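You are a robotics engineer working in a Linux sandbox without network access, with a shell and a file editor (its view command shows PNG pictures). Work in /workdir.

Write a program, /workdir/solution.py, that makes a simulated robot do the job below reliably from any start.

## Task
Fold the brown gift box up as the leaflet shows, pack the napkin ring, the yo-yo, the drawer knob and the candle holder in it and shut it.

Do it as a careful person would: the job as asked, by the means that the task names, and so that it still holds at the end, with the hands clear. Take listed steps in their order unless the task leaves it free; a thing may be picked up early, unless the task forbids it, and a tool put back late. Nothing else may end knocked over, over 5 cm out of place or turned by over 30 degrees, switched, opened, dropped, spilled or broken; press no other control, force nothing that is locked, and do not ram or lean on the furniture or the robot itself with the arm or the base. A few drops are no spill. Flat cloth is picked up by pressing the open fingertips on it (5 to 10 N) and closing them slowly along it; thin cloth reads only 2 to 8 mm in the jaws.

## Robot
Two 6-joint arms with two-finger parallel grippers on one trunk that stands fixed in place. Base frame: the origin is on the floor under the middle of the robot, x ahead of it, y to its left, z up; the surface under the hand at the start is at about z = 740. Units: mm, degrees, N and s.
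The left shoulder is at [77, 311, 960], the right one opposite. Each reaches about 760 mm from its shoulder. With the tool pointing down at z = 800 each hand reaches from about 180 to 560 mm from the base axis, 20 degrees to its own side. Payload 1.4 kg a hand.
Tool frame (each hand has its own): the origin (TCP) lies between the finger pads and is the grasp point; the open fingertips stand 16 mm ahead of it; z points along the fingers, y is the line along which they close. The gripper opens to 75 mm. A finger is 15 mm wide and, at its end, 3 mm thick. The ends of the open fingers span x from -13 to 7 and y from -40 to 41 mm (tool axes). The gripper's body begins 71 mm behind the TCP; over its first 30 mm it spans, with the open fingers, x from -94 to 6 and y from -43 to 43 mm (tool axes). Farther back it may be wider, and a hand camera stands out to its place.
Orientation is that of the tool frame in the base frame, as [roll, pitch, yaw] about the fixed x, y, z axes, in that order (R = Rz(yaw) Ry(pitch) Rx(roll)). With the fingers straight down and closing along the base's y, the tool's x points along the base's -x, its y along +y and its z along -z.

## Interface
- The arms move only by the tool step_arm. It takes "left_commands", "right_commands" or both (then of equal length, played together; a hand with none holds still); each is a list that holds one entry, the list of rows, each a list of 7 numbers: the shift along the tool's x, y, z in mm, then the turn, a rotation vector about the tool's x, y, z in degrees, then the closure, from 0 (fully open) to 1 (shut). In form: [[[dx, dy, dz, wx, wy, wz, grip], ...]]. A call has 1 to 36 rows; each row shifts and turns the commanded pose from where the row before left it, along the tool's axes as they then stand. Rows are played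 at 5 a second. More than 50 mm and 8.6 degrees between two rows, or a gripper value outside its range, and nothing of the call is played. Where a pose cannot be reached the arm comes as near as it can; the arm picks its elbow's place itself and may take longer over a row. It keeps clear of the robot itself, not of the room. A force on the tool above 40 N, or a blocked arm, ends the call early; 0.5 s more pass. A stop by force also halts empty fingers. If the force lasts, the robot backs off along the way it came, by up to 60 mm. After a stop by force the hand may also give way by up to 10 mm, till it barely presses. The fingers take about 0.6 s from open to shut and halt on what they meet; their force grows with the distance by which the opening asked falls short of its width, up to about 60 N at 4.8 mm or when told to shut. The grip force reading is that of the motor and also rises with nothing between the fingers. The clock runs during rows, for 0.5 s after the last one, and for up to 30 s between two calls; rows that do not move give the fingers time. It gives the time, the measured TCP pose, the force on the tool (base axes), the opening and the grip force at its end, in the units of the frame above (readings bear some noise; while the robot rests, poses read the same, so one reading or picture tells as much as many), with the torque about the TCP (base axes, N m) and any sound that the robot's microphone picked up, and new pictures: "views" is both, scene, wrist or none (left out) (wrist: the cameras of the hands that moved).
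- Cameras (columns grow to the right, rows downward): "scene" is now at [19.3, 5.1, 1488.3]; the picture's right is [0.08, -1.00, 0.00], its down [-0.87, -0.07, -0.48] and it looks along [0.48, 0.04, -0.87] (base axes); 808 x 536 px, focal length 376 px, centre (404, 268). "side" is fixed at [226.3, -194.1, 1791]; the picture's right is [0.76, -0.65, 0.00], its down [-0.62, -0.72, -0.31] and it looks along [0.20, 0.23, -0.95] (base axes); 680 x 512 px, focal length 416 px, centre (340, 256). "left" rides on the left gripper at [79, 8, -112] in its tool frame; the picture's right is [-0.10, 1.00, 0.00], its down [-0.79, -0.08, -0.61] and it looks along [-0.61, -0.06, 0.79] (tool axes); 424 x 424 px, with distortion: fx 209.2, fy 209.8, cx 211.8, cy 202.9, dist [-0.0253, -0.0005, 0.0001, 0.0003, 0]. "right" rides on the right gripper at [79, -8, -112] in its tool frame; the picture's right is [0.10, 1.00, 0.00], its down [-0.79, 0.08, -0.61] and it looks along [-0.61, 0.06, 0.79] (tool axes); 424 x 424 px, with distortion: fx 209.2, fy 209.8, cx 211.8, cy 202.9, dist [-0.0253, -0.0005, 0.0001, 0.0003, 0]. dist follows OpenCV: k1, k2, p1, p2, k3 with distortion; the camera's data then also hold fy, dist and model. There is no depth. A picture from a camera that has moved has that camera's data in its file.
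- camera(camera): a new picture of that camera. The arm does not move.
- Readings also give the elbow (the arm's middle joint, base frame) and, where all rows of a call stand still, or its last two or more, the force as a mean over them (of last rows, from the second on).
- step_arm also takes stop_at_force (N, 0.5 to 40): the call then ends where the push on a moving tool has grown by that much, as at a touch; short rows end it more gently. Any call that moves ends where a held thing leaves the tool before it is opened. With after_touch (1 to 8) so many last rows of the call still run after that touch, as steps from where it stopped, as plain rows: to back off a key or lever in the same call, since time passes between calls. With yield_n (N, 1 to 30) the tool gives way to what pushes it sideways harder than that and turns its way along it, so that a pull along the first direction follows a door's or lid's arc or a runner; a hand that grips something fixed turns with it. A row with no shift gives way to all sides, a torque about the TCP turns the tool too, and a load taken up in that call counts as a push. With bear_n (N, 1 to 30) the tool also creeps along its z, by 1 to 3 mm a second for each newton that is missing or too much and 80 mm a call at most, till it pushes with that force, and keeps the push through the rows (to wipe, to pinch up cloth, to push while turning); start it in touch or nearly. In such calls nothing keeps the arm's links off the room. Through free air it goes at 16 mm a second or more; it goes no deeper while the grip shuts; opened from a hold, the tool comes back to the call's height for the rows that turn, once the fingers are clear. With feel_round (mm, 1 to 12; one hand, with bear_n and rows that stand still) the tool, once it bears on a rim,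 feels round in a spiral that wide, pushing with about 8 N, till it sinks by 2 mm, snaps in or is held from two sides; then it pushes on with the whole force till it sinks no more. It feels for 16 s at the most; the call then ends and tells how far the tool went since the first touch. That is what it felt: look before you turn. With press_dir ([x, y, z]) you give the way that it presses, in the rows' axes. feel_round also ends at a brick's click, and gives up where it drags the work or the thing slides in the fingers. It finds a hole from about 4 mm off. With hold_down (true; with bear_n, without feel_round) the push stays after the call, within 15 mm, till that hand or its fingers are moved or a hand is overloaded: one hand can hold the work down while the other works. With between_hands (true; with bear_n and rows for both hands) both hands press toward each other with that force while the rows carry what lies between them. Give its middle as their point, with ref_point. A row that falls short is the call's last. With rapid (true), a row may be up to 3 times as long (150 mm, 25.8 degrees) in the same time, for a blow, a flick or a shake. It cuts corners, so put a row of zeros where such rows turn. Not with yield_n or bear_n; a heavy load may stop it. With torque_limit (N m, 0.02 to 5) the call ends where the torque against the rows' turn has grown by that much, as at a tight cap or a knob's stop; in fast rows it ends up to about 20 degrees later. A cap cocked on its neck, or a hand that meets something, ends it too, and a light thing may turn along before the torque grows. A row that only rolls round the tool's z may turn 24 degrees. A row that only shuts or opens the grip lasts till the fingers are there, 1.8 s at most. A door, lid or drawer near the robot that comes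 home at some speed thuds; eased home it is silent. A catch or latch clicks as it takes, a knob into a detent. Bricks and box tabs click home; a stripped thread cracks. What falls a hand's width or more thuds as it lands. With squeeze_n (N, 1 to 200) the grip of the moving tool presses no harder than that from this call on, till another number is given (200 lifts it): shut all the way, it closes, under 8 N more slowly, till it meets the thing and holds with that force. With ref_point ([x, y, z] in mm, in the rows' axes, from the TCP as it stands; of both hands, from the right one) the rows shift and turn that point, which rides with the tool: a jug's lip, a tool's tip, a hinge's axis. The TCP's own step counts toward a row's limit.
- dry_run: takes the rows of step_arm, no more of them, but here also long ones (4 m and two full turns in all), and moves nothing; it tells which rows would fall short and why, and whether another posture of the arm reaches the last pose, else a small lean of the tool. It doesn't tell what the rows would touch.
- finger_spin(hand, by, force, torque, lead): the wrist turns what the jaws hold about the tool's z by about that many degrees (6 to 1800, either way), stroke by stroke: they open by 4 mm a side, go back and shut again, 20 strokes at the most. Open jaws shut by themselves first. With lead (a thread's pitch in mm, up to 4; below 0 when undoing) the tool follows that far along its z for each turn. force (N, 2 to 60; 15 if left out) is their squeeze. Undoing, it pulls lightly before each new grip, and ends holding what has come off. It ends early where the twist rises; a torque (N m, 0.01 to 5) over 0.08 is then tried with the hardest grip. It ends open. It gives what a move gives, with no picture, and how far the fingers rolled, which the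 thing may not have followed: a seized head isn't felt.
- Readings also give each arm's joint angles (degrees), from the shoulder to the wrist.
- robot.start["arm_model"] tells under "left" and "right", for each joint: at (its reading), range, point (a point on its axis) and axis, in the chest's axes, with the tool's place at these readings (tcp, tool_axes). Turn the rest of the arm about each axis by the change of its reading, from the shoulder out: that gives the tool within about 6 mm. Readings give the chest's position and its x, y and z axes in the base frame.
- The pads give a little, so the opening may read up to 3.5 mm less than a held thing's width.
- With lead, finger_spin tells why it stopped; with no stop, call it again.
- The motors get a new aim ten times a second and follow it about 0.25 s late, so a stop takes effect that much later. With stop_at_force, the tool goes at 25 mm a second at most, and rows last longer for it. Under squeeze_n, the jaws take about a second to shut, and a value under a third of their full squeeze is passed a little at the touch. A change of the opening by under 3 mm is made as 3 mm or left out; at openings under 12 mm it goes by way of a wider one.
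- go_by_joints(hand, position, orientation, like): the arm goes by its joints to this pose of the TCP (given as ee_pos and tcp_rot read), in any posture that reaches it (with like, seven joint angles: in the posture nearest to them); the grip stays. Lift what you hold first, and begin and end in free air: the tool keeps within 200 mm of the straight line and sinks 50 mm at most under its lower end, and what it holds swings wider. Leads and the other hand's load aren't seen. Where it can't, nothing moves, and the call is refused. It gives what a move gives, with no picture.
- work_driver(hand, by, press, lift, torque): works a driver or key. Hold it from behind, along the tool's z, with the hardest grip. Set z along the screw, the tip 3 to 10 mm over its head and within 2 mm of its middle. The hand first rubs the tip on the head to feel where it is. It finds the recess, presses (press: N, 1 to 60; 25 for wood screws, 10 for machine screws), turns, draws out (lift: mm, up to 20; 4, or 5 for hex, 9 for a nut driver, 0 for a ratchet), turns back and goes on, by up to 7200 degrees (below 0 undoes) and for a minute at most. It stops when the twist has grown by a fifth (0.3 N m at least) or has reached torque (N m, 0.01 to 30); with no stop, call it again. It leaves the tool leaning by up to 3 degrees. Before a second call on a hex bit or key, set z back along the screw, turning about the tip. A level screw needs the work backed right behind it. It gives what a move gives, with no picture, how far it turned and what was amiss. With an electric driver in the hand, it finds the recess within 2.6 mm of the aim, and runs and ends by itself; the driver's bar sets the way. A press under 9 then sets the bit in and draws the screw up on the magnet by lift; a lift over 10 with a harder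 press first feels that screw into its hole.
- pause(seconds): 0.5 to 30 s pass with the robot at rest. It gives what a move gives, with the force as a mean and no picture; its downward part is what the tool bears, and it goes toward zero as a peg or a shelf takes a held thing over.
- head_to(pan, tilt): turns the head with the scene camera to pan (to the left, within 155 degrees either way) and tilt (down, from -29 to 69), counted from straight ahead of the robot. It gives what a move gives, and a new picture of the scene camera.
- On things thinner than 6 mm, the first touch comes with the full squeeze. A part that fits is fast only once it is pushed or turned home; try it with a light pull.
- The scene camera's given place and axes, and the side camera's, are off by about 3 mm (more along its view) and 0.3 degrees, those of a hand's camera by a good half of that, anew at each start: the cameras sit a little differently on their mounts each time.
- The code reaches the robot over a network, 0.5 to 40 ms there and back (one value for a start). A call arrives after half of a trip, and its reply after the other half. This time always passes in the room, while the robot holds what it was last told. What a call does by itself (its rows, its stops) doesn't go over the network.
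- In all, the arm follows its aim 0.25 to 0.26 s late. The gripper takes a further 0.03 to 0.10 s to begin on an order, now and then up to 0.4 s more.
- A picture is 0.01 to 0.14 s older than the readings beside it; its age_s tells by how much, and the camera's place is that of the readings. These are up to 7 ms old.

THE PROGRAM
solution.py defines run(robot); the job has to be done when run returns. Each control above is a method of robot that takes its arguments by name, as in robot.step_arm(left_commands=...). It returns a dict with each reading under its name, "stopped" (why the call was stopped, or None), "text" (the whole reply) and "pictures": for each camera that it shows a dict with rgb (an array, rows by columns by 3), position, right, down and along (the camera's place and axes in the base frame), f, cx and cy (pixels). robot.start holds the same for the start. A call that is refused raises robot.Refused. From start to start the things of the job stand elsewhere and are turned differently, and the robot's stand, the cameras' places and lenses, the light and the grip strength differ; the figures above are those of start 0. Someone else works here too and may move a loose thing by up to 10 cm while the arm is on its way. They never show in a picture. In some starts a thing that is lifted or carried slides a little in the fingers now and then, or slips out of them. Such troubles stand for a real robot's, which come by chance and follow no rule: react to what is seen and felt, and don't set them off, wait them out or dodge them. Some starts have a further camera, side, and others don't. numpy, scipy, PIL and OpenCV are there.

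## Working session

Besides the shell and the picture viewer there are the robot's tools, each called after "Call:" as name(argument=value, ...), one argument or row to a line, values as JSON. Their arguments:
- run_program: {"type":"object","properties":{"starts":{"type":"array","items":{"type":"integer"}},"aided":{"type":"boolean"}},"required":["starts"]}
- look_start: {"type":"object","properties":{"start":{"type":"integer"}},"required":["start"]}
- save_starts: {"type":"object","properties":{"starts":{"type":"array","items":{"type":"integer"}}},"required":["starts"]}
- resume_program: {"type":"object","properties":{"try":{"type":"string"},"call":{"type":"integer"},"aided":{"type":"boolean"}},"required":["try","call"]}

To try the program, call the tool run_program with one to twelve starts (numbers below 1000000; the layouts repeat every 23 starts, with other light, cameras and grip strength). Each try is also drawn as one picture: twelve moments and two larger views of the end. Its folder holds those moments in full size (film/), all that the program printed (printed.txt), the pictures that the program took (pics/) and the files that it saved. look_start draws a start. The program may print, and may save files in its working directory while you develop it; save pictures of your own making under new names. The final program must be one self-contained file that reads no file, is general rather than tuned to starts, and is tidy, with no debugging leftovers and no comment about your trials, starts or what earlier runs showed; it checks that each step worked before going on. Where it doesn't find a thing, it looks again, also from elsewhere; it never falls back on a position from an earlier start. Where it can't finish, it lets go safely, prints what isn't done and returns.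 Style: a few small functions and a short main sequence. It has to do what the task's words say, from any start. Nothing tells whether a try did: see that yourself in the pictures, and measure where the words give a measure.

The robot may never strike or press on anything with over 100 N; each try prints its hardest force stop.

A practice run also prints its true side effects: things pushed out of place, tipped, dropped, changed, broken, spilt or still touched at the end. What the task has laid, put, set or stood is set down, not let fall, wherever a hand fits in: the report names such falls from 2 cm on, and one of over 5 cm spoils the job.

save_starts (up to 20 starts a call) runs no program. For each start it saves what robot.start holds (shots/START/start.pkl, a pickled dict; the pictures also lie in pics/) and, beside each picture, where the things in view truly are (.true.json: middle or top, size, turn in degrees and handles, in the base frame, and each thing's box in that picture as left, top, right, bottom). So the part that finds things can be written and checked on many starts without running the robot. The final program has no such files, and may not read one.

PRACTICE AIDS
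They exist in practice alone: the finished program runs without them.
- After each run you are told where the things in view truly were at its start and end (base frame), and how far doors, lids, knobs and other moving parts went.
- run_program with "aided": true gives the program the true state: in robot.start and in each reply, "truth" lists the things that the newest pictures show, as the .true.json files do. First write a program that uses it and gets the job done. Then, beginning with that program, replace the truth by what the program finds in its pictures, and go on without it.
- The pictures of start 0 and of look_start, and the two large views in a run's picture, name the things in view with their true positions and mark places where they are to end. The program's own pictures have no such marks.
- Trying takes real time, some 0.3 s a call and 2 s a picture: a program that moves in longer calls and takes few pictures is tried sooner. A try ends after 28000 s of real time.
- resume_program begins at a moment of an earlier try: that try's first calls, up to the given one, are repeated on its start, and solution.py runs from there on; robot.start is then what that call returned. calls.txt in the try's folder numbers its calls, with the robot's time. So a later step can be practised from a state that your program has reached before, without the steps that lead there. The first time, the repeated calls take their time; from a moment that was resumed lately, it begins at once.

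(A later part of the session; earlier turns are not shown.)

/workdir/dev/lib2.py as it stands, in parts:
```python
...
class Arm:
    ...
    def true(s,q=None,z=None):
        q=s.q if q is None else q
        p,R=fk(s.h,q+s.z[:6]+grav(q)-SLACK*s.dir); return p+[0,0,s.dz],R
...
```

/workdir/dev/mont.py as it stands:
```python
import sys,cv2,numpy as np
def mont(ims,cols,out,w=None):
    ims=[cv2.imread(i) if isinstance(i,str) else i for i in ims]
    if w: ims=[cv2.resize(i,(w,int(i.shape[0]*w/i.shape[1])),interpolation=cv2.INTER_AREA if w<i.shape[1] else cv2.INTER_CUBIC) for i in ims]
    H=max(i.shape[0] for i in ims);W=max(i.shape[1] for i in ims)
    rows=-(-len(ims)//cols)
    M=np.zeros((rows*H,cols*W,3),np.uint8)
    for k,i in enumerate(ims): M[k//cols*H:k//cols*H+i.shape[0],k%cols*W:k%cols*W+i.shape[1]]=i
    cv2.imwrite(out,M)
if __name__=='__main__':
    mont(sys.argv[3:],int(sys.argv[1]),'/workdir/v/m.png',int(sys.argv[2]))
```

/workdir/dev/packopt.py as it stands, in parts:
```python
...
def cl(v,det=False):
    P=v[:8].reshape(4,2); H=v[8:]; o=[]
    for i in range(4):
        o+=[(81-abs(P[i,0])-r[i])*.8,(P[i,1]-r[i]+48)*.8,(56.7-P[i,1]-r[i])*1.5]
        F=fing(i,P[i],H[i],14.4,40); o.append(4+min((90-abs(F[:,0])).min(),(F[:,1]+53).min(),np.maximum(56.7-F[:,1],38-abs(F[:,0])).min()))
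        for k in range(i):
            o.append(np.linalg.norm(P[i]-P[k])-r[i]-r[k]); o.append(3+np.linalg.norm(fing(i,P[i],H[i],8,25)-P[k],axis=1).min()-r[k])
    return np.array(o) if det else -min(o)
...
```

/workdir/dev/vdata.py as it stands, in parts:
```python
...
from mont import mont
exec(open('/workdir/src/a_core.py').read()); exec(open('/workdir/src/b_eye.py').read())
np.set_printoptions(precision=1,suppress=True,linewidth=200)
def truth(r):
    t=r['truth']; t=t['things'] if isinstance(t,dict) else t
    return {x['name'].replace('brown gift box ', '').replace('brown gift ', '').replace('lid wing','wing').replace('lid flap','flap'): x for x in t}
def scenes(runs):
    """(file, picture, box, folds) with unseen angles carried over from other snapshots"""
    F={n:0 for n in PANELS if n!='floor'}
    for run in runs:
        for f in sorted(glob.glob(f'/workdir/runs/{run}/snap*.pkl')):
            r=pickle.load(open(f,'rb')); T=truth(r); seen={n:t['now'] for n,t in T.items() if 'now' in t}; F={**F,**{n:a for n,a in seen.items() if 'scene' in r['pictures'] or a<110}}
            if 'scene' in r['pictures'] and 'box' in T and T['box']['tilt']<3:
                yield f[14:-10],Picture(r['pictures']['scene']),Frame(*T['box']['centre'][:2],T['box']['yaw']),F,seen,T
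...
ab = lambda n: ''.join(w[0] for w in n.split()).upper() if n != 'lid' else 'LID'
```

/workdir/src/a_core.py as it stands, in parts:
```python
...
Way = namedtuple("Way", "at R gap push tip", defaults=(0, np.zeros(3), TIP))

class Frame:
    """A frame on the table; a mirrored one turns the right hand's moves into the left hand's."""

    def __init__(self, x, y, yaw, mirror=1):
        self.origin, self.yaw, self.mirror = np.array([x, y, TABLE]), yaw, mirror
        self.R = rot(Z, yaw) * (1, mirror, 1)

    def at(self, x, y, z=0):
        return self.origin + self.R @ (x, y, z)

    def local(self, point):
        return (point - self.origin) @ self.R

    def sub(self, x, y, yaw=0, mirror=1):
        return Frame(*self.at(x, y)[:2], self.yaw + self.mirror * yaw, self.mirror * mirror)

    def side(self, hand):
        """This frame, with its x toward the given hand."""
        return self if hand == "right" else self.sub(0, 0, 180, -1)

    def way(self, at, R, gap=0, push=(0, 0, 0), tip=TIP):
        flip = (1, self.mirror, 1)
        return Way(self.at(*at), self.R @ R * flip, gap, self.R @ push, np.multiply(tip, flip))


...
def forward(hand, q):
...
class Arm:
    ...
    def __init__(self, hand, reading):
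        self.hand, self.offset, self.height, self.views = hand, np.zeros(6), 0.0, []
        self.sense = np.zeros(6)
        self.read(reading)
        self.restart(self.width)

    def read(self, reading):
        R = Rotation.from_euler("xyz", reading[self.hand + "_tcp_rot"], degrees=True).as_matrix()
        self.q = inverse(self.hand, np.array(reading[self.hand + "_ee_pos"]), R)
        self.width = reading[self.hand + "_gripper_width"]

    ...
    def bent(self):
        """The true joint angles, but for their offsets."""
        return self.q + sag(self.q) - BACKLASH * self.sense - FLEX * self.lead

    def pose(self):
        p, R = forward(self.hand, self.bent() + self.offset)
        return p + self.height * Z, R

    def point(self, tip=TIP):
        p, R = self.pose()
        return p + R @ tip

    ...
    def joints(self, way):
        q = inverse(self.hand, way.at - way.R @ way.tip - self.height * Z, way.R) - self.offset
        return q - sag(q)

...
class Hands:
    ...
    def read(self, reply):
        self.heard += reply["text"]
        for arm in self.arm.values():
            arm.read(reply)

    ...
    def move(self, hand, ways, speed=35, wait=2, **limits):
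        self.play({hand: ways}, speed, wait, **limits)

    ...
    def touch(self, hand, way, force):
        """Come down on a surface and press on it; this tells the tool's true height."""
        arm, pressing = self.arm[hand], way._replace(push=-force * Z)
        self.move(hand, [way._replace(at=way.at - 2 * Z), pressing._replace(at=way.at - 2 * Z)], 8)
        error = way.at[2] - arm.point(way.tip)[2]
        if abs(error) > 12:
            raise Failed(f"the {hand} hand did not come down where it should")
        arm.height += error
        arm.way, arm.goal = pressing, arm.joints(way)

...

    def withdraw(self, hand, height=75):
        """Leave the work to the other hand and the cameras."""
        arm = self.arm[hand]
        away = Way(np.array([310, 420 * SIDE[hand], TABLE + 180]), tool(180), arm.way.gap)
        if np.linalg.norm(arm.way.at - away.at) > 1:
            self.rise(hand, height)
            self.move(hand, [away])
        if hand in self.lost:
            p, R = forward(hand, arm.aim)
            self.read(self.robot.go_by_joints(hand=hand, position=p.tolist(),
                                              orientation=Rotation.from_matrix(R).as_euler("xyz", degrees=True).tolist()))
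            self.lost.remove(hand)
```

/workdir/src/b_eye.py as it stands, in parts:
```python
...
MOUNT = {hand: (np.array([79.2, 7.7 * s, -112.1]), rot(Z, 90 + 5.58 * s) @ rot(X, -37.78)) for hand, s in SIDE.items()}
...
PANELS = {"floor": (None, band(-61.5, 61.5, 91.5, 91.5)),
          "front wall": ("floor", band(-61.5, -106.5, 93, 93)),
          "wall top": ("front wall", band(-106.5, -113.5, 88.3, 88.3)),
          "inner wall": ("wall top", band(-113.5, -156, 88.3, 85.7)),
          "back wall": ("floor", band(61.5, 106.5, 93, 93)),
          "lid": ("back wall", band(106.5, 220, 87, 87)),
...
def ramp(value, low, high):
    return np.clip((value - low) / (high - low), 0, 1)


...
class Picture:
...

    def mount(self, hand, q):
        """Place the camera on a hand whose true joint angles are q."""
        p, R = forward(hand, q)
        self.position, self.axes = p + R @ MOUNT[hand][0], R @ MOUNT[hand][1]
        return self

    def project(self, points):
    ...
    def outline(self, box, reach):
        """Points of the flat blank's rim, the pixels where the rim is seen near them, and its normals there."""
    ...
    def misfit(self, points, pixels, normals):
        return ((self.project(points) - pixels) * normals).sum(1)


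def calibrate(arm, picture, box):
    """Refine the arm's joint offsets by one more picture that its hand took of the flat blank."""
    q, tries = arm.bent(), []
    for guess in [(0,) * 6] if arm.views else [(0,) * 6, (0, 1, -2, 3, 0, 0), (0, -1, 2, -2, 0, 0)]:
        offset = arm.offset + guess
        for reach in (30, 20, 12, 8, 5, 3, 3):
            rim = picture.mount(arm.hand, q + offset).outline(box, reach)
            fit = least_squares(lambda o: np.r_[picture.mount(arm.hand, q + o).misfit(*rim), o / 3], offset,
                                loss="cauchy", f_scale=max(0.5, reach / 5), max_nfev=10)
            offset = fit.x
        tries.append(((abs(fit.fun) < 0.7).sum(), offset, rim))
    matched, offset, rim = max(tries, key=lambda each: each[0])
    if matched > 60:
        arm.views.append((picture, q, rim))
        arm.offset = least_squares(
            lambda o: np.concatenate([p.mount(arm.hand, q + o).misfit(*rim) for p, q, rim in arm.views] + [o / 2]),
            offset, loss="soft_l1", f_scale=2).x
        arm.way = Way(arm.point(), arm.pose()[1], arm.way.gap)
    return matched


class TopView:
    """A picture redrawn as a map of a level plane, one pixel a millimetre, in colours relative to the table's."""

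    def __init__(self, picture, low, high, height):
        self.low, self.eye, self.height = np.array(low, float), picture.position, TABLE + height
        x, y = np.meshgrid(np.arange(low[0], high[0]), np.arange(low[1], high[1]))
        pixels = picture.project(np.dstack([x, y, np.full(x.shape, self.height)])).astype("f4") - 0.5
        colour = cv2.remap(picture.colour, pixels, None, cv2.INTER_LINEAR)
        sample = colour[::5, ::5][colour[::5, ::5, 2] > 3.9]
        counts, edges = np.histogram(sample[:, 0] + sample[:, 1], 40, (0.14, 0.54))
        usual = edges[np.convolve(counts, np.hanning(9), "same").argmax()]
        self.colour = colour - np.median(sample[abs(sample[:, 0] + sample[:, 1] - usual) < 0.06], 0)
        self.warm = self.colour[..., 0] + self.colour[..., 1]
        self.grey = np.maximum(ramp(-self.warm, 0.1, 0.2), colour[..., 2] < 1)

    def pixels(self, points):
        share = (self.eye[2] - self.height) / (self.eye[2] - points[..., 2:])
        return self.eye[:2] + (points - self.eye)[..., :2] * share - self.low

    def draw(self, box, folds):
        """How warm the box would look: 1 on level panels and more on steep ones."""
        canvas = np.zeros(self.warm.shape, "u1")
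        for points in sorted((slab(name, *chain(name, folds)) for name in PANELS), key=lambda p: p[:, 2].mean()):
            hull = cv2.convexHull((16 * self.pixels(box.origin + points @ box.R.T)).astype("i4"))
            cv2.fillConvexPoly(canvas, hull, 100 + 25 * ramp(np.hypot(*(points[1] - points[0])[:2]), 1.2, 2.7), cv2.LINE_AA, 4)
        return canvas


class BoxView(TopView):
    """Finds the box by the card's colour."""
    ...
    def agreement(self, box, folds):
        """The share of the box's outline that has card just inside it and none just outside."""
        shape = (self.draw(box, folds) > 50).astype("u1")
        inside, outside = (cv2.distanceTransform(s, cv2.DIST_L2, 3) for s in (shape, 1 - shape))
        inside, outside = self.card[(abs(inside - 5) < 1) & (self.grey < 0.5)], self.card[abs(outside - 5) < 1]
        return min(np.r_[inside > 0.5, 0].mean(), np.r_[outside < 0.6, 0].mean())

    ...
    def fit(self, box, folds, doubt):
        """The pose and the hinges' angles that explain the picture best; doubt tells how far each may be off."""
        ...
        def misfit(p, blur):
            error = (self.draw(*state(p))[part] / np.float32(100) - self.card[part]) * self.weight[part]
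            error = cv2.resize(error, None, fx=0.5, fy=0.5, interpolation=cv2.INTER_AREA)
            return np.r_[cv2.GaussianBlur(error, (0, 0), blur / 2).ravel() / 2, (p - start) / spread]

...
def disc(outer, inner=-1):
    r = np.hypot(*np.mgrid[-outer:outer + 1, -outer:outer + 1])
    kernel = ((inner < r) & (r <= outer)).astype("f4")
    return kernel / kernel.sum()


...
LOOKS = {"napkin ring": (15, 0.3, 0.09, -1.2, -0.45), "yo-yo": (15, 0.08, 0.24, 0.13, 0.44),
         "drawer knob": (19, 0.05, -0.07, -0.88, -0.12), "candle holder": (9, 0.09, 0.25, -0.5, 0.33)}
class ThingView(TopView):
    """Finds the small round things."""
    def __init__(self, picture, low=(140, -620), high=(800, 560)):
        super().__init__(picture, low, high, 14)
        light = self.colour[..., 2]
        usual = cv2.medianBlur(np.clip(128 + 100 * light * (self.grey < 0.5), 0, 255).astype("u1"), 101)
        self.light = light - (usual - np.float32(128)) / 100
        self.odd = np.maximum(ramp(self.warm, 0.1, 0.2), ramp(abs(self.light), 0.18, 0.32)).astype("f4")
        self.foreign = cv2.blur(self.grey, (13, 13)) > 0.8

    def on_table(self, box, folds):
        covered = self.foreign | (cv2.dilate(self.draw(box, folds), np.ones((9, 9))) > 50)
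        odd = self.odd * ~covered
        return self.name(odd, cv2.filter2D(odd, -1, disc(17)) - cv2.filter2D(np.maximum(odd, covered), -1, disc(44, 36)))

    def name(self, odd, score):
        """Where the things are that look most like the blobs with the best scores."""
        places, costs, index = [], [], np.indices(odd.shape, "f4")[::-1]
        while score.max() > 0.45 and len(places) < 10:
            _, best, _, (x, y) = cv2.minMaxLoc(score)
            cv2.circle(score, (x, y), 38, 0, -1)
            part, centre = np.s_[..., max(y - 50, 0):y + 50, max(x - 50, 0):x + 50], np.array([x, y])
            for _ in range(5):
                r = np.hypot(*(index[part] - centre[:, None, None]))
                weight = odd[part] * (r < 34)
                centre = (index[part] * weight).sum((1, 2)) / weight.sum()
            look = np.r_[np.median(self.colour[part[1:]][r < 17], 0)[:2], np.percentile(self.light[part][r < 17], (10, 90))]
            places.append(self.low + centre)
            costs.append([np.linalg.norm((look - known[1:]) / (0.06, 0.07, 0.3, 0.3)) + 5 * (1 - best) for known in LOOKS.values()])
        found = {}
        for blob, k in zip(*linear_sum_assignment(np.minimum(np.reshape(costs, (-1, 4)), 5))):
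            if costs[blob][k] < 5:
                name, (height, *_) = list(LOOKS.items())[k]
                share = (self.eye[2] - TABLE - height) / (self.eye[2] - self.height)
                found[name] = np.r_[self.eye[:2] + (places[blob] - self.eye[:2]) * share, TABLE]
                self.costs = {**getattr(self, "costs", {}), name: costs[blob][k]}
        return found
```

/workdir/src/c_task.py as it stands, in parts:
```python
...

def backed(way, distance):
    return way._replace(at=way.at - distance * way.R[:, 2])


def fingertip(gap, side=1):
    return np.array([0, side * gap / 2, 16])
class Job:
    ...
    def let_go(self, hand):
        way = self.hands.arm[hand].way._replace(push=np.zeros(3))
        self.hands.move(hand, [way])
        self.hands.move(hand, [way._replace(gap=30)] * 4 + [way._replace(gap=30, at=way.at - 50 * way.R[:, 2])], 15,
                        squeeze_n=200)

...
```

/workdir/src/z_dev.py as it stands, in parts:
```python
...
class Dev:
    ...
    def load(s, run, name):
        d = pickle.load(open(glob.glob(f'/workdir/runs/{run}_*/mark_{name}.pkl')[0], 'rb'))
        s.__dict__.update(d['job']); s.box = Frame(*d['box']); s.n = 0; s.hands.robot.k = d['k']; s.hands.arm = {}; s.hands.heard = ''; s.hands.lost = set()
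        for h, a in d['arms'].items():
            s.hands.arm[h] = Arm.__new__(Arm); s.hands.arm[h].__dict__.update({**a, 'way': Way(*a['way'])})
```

```bash
cd /workdir && cat > dev/v9.py <<'E'
exec(open('/workdir/dev/vdata.py').read())
np.set_printoptions(precision=0)
N=list(LOOKS); flat={n:0 for n in PANELS if n!='floor'}; ims=[]
def pics(v): 
    t=lambda a: np.ascontiguousarray(a.transpose(1,0,2)[::-1,::-1])
    return [t(np.clip(np.exp(v.colour@np.array([[0,0,1],[-1,0,0],[1,1,1]],'f4'))*120,0,255).astype('u1')), t(np.dstack([(v.odd*(1-.6*v.foreign)*255).astype('u1')]*3))]
for f in ['075_start12/snap003_right','075_start12/snap000_scene']:
    r=pickle.load(open('runs/'+f+'.pkl','rb')); T=truth(r); p=Picture(list(r['pictures'].values())[0]); c=np.array([192,-165]); v=ThingView(p,c-150,c+150); ims+=pics(v)
    ims.append(cv2.resize(p.data['rgb'][...,::-1],None,fx=300/p.data['rgb'].shape[0],fy=300/p.data['rgb'].shape[0]))
mont(ims,3,'v/m.png')
for f,p,box,F,seen,T in scenes(['075_start9','075_start12','075_start13','066_start1']):
    if max(F.values())>5: continue
    v=ThingView(p); G=v.on_table(box,F); print(f,*[f"{ab(n)} {G[n][:2]-T[n]['centre'][:2] if n in T else '??'} {v.costs[n]:.1f}" if n in G else '-'+str(T.get(n,{}).get('centre')) for n in N])
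E
python3 dev/v9.py
```

```text
075_start9/snap000 NR [ 3. -1.] 0.8 Y [ 3. -1.] 0.2 DK [0. 9.] 1.1 CH [-3.  6.] 0.1
075_start9/snap005 NR [5. 0.] 3.6 Y [237. 108.] 4.0 DK [-0. 12.] 0.8 CH [-3.  6.] 0.3
075_start9/snap006 NR [5. 0.] 3.6 -[420.0, 291.0, 754.0] DK [-0. 12.] 0.8 CH [-3.  6.] 0.2
075_start9/snap007 NR [5. 0.] 3.7 -[420.0, 291.0, 754.0] DK [-0. 12.] 0.8 CH [-3.  6.] 0.3
075_start9/snap008 NR [5. 0.] 3.8 -[420.0, 291.0, 754.0] DK [-0. 12.] 0.9 CH [-3.  6.] 0.2
075_start12/snap000 NR [ 6. -2.] 0.7 Y [ 6. -4.] 4.0 DK [  93. -429.] 4.0 CH [4. 2.] 0.4
075_start12/snap004 NR [ 6. -2.] 0.9 Y [ 5. -2.] 0.3 DK [5. 6.] 1.2 CH [3. 4.] 0.5
075_start12/snap005 NR [ 6. -2.] 0.8 Y [ 5. -2.] 0.3 DK [5. 6.] 1.2 CH [3. 4.] 0.4
075_start12/snap006 NR [ 6. -2.] 0.8 Y [ 5. -2.] 0.3 DK [5. 7.] 1.2 CH [3. 4.] 0.5
075_start12/snap007 NR [ 6. -2.] 0.9 Y [ 5. -2.] 0.3 DK [5. 6.] 1.2 CH [3. 3.] 0.5
066_start1/snap000 NR [-2.  1.] 0.3 Y [-2.  0.] 0.7 DK [2. 4.] 1.0 CH [1. 3.] 0.4
066_start1/snap013 NR [-3.  2.] 0.8 Y [-3. -0.] 0.9 DK [3. 7.] 1.3 CH [2. 3.] 1.7
066_start1/snap014 NR [-3.  1.] 0.8 Y [-3.  0.] 0.5 DK [3. 7.] 1.3 CH [0. 3.] 2.3
066_start1/snap015 NR [-3.  1.] 0.7 Y [-3.  1.] 0.5 DK [2. 7.] 1.3 CH [1. 3.] 2.6
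066_start1/snap016 NR [-3.  1.] 0.5 Y [-3.  0.] 0.5 DK [3. 7.] 1.4 CH [1. 3.] 2.3
066_start1/snap017 NR [-3.  2.] 0.6 Y [-3.  1.] 0.5 DK [3. 7.] 1.4 CH [-1.  3.] 2.6
066_start1/snap018 NR [-3.  1.] 0.6 Y [-3.  1.] 0.5 DK [3. 7.] 1.4 CH [2. 3.] 2.5
066_start1/snap019 NR [-3.  2.] 0.6 Y [-3.  1.] 0.5 DK [3. 7.] 1.3 CH [1. 3.] 2.4
```

View /workdir/v/m.png

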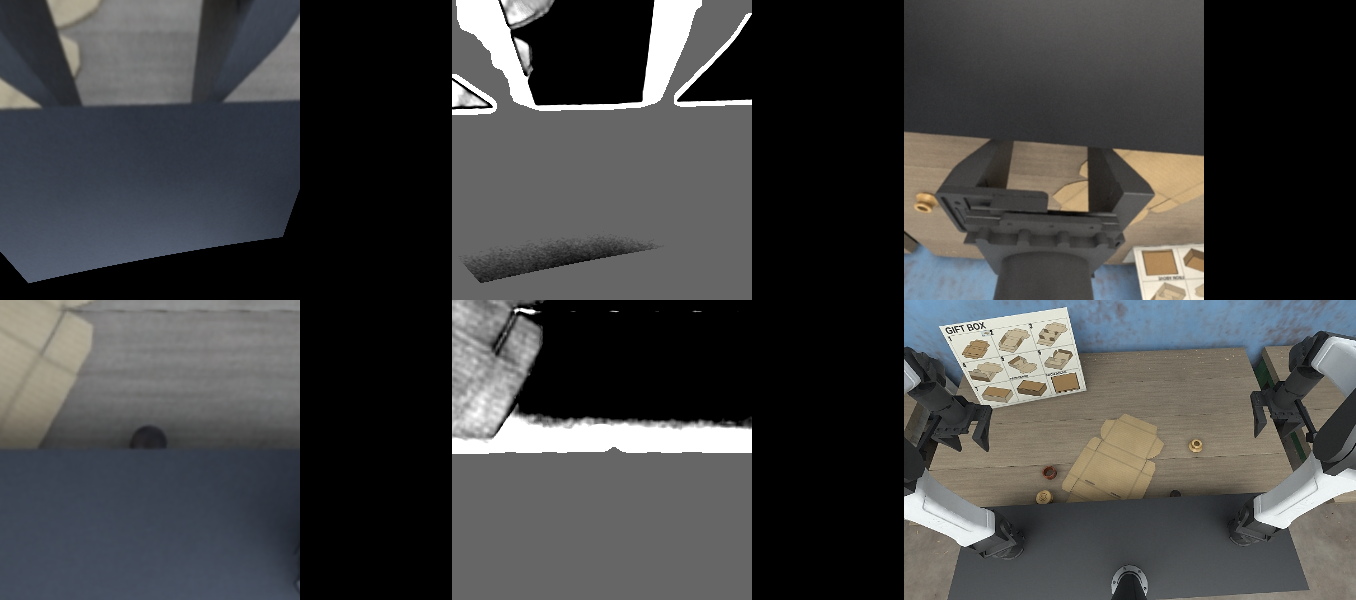

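```bash
cd /workdir && cat dev/packopt.py; cat > /tmp/a.py <<'E'
exec(open('/workdir/dev/vdata.py').read())
print({tuple(truth({'truth':json.load(open(f))}).get('box',{}).get('foot_top_z',[])) for f in glob.glob('shots/*/pics/*.true.json')})
E=[n for n in PANELS if 'ear' in n]
for f,p,box,F,seen,T in scenes(['069_start1','075_start9','075_start12']):
    if f not in ('069_start1/snap003','069_start1/snap008','069_start1/snap013','075_start9/snap011','075_start12/snap010'): continue
    v=BoxView(p)
    for d in (40,100):
        exp={**F,'left side':80,**{n:85 for n in E}}
        b,folds=v.fit(box,exp,{'left side':8,'right side':8,**{n:d for n in E}})
        print(f,d,f'{v.agreement(b,folds):.2f}',' '.join(f'{ab(n)}={F[n]:.0f}>{folds[n]:.0f}' for n in E+['left side','right side']))
E
python3 /tmp/a.py
```

```text
import numpy as np
from scipy.optimize import differential_evolution
np.set_printoptions(precision=0,suppress=True)
r=np.array([26,25.5,22,17.5]); g=np.array([36,51,44,35.])+7  # candle, yoyo, ring, knob
g[0]=52+7
def fing(i,p,h,t,b):
    c,s=np.cos(np.radians(h)),np.sin(np.radians(h)); P=np.array([(x,k*(g[i]/2+tt)) for k in (1,-1) for x,tt in ((6,t),(-b/3,t),(-b,t*.4),(-b,0),(6,0),(-b/2,0))])
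    return P@np.array([[c,s],[-s,c]])+p
def cl(v,det=False):
    P=v[:8].reshape(4,2); H=v[8:]; o=[]
    for i in range(4):
        o+=[(81-abs(P[i,0])-r[i])*.8,(P[i,1]-r[i]+48)*.8,(56.7-P[i,1]-r[i])*1.5]
        F=fing(i,P[i],H[i],14.4,40); o.append(4+min((90-abs(F[:,0])).min(),(F[:,1]+53).min(),np.maximum(56.7-F[:,1],38-abs(F[:,0])).min()))
        for k in range(i):
            o.append(np.linalg.norm(P[i]-P[k])-r[i]-r[k]); o.append(3+np.linalg.norm(fing(i,P[i],H[i],8,25)-P[k],axis=1).min()-r[k])
    return np.array(o) if det else -min(o)
for seed in range(3):
    x=differential_evolution(cl,[(-60,60),(-32,36)]*4+[(-65,65)]*4,seed=seed,maxiter=250,popsize=10,polish=False)
    print(round(-x.fun,1),x.x)
{(740.0, 743.0)}
069_start1/snap003 40 1.00 LBE=-1>0 LFE=-1>-0 RBE=-7>-6 RFE=-7>-7 LS=81>82 RS=84>85
069_start1/snap003 100 1.00 LBE=-1>-0 LFE=-1>-1 RBE=-7>-6 RFE=-7>-7 LS=81>82 RS=84>85
069_start1/snap008 40 1.00 LBE=86>81 LFE=85>89 RBE=-7>-5 RFE=-7>-6 LS=69>71 RS=84>85
069_start1/snap008 100 1.00 LBE=86>81 LFE=85>89 RBE=-7>-6 RFE=-7>-6 LS=69>71 RS=84>85
069_start1/snap013 40 1.00 LBE=83>78 LFE=85>88 RBE=87>84 RFE=88>90 LS=77>80 RS=71>72
069_start1/snap013 100 1.00 LBE=83>78 LFE=85>88 RBE=87>84 RFE=88>90 LS=77>80 RS=71>72
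075_start9/snap011 40 1.00 LBE=0>-1 LFE=0>-0 RBE=-1>1 RFE=-1>-0 LS=0>82 RS=77>78
075_start9/snap011 100 1.00 LBE=0>-2 LFE=0>-1 RBE=-1>0 RFE=-1>-0 LS=0>82 RS=77>78
075_start12/snap010 40 0.99 LBE=0>70 LFE=0>-10 RBE=-2>-1 RFE=-2>-2 LS=0>89 RS=81>83
075_start12/snap010 100 0.99 LBE=0>18 LFE=0>-11 RBE=-2>-2 RFE=-2>-2 LS=0>89 RS=81>83
```

```bash
cd /workdir && cat > dev/packopt2.py <<'E'
src=open('/workdir/dev/packopt.py').read().split('for seed')[0]; exec(src)
print('present',round(-cl(np.array([47,-14,-47,10,14,30,-7,-21,-58,0,-5,-46.])),1))
r=np.array([22,25.5,17.5,26]); g=np.array([44,51,35,52.])+7
for seed in range(6):
    x=differential_evolution(cl,[(-60,60),(-32,36)]*4+[(-65,65)]*4,seed=seed,maxiter=300,popsize=10,polish=False)
    print(round(-x.fun,1),x.x)
E
time python3 dev/packopt2.py
```

```text
present 6.1
7.4 [ 11. -17.  46.  26. -45. -21. -24.  26. -53.  50. -64. -60.]
7.5 [ 11. -17.  46.  26. -44. -21. -24.  26. -54.  46. -64. -56.]
6.4 [ 51. -18.  21.  27. -46.  34. -31. -14. -54.  -3.  65. -53.]
4.8 [-17. -20.  49. -14. -49.  11.   6.  27. -60. -45.   0. -59.]
5.8 [-48.   2.  48. -15.  -2. -21.   9.  27.   0. -58. -43. -47.]
5.7 [ -4. -19. -48.  10.   4.  34.  48.  10. -64.   0. -58.  -3.]
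real	0m40.302s
user	0m40.439s
sys	0m0.048s
```

```bash
cd /workdir && cp -r src src_aided && python3 - <<'E'
def sub(f,*pairs):
    s=open(f).read()
    for a,b in pairs:
        assert a in s,(f,a); s=s.replace(a,b)
    open(f,'w').write(s)
sub('src/a_core.py',
("self.hand, self.offset, self.height, self.views = hand, np.zeros(6), 0.0, []","self.hand, self.offset, self.shift, self.views = hand, np.zeros(6), np.zeros(3), []"),
("return p + self.height * Z, R","return p + self.shift, R"),
("way.at - way.R @ way.tip - self.height * Z, way.R)","way.at - way.R @ way.tip - self.shift, way.R)"),
("arm.height += error","arm.shift[2] += error"),
('''    def withdraw(self, hand, height=75):''','''    def let_go(self, hand, gap=30):
        """Stop pushing, open the jaws and draw them back along the fingers."""
        way = self.arm[hand].way._replace(push=np.zeros(3))
        self.move(hand, [way])
        self.move(hand, [way._replace(gap=gap)] * 4 + [backed(way._replace(gap=gap), 50)], 15, squeeze_n=200)

    def withdraw(self, hand, height=75):'''),
('''class Frame:''','''def backed(way, distance):
    return way._replace(at=way.at - distance * way.R[:, 2])


class Frame:'''))
sub('src/b_eye.py',
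('''    def mount(self, hand, q):
        """Place the camera on a hand whose true joint angles are q."""
        p, R = forward(hand, q)
        self.position, self.axes = p + R @ MOUNT[hand][0], R @ MOUNT[hand][1]
        return self
''','''    def mount(self, hand, q, shift):
        """Place the camera on a hand whose true joint angles are q."""
        p, R = forward(hand, q)
        self.position, self.axes = p + shift + R @ MOUNT[hand][0], R @ MOUNT[hand][1]
        return self
'''))
s=open('src/b_eye.py').read()
a,b=s.index('def calibrate(arm'),s.index('class TopView')
s=s[:a]+'''def calibrate(arm, picture, box):
    """Refine the arm's joint offsets, and its shift against the head's view, by its hand's picture of the flat blank."""
    def mounted(picture, q, errors):
        return picture.mount(arm.hand, q + errors[:6], np.r_[errors[6:], 0])

    q, tries, spread = arm.bent(), [], np.r_[np.full(6, 2), 5, 3]
    for guess in [(0,) * 4] if arm.views else [(0,) * 4, (0, 1, -2, 3), (0, -1, 2, -2)]:
        errors = np.r_[arm.offset, arm.shift[:2]] + np.pad(guess, (0, 4))
        for reach in (30, 20, 12, 8, 5, 3, 3):
            rim = mounted(picture, q, errors).outline(box, reach)
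            fit = least_squares(lambda e: np.r_[mounted(picture, q, e).misfit(*rim), e / spread / 1.5], errors,
                                loss="cauchy", f_scale=max(0.5, reach / 5), max_nfev=10)
            errors = fit.x
        tries.append(((abs(fit.fun) < 0.7).sum(), errors, rim))
    matched, errors, rim = max(tries, key=lambda each: each[0])
    if matched > 60:
        arm.views.append((picture, q, rim))
        errors = least_squares(lambda e: np.concatenate([mounted(p, q, e).misfit(*rim) for p, q, rim in arm.views] + [e / spread]),
                               errors, loss="soft_l1", f_scale=2).x
        arm.offset, arm.shift[:2] = errors[:6], errors[6:]
        arm.way = Way(arm.point(), arm.pose()[1], arm.way.gap)
    return matched


'''+s[b:]
s=s.replace('''        usual = cv2.medianBlur(np.clip(128 + 100 * light * (self.grey < 0.5), 0, 255).astype("u1"), 101)
        self.light = light - (usual - np.float32(128)) / 100
        self.odd = np.maximum(ramp(self.warm, 0.1, 0.2), ramp(abs(self.light), 0.18, 0.32)).astype("f4")
''','''        usual = median_filter(cv2.blur(light * (self.grey < 0.5), (3, 9))[::8], (19, 1))
        self.light = light - cv2.resize(usual, light.shape[::-1])
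        odd = np.maximum(ramp(self.warm, 0.1, 0.2), ramp(abs(self.light), 0.18, 0.32)).astype("f4")
        self.odd = cv2.morphologyEx(odd, cv2.MORPH_CLOSE, (disc(5) > 0).astype("u1"))
''').replace("(-1, 4)), 5))","(-1, 4)), 3.5))").replace("if costs[blob][k] < 5:","if costs[blob][k] < 3.5:")
open('src/b_eye.py','w').write(s)
sub('src/a_core.py',("from scipy.optimize","from scipy.ndimage import median_filter\nfrom scipy.optimize"))
E
python3 dev/v8.py | grep -v '[a-z]$' | cut -c1-110
```

```text
0 0.2s NR [0. 0.] 1.3 Y [-0. -1.] 0.4 DK [1. 0.] 0.1 CH [-0. -5.] 3.2
1 0.2s NR [-1. -1.] 0.4 Y [-1. -2.] 0.5 DK [3. 3.] 0.7 CH [2. 3.] 0.1
2 0.2s NR [ 1. -2.] 0.5 Y [-0. -2.] 0.5 DK [0. 3.] 0.5 CH [1. 2.] 0.4
3 0.2s - Y [4. 0.] 1.1 - CH [-2.  2.] 0.5
4 0.2s NR [ 3. -3.] 1.0 - DK [4. 4.] 0.2 -
5 0.2s NR [ 2. -2.] 1.3 Y [ 2. -5.] 0.6 DK [2. 2.] 2.9 CH [2. 1.] 0.7
6 0.2s NR [ 2. -1.] 3.0 Y [ 3. -3.] 0.3 - CH [1. 2.] 0.4
7 0.2s NR [ 4. -3.] 0.8 - - -
8 0.2s NR [ 3. -4.] 0.5 Y [ 4. -4.] 0.4 DK [1. 1.] 0.5 CH [-1.  0.] 0.3
9 0.2s NR [ 4. -8.] 1.3 Y [ 4. -3.] 0.2 DK [1. 6.] 0.3 CH [-1.  4.] 0.2
10 0.2s - Y [ 1. -5.] 1.1 DK [3. 0.] 0.6 CH [-0.  0.] 0.2
11 0.2s - Y [-2. -2.] 1.9 DK [3. 3.] 0.2 CH [3. 3.] 0.4
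12 0.2s NR [ 2. -3.] 0.4 Y [ 1. -4.] 2.1 - CH [-0.  4.] 0.7
13 0.2s NR [-3. -1.] 0.7 Y [-2. -1.] 0.3 DK [-5.  2.] 1.0 CH [3. 3.] 1.5
14 0.2s NR [ 4. -0.] 0.5 Y [ 2. -3.] 0.4 DK [4. 3.] 0.6 CH [4. 3.] 1.2
15 0.2s NR [2. 2.] 3.5 Y [-1. -1.] 1.8 DK [4. 4.] 0.7 CH [2. 2.] 0.6
16 0.2s NR [ 4. -2.] 0.5 - - CH [-2.  0.] 0.4
17 0.2s NR [2. 3.] 2.7 - DK [2. 3.] 0.7 CH [1. 3.] 0.2
18 0.2s - - DK [0. 3.] 2.8 CH [ 2. -1.] 0.5
19 0.2s NR [ 3. -1.] 0.4 - DK [ 3. -0.] 1.6 CH [2. 2.] 0.3
20 0.2s NR [ 3. -5.] 0.9 Y [ 3. -7.] 0.6 - CH [1. 1.] 0.5
21 0.2s - Y [ 3. -2.] 0.1 DK [2. 6.] 0.3 -
22 0.2s - Y [ 0. -5.] 1.4 DK [3. 5.] 0.2 CH [-0. -2.] 3.2
065_start1/snap001_right.pkl drawer knob CH [2. 1.] 0.4 DK [ 3. -5.] 0.6
065_start1/snap004_left.pkl yo-yo Y [ 4. -1.] 0.4
066_start1/snap001_right.pkl drawer knob CH [2. 2.] 0.4 DK [ 3. -5.] 0.8
066_start1/snap004_left.pkl yo-yo Y [ 7. -2.] 0.5 NR [14. -9.] 3.2
066_start1/snap007_left.pkl napkin ring NR [5. 1.] 1.3 CH [ 20. 804.] 3.1
066_start1/snap010_right.pkl drawer knob DK [5. 3.] 0.7 CH [-4.  5.] 2.9
069_start1/snap037_right.pkl candle holder CH [4. 0.] 0.6 DK [-1.  2.] 1.8
069_start1/snap041_left.pkl yo-yo Y [4. 9.] 0.9 NR [-1. 10.] 1.9
069_start1/snap045_left.pkl napkin ring NR [5. 3.] 1.9
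069_start1/snap049_right.pkl drawer knob DK [5. 2.] 0.6
073_start1/snap018_left.pkl yo-yo Y [4. 9.] 0.8 NR [-1. 10.] 2.2
073_start1/snap022_left.pkl napkin ring NR [5. 4.] 2.0
073_start1/snap026_right.pkl drawer knob DK [5. 2.] 0.6
075_start12/snap001_right.pkl candle holder CH [-0.  4.] 0.6
075_start12/snap002_left.pkl napkin ring NR [3. 3.] 1.9 Y [-5. -3.] 1.4
075_start13/snap001_left.pkl yo-yo CH [155. 545.] 1.2 DK [-213.  349.] 3.2
075_start9/snap001_right.pkl candle holder CH [-1. -2.] 0.9
075_start9/snap002_left.pkl napkin ring Y [-4.  3.] 0.6
075_start9/snap003_left.pkl napkin ring NR [-3.  2.] 0.6 Y [-9. -3.] 2.0
075_start9/snap004_right.pkl drawer knob DK [ 1. -4.] 0.3
```

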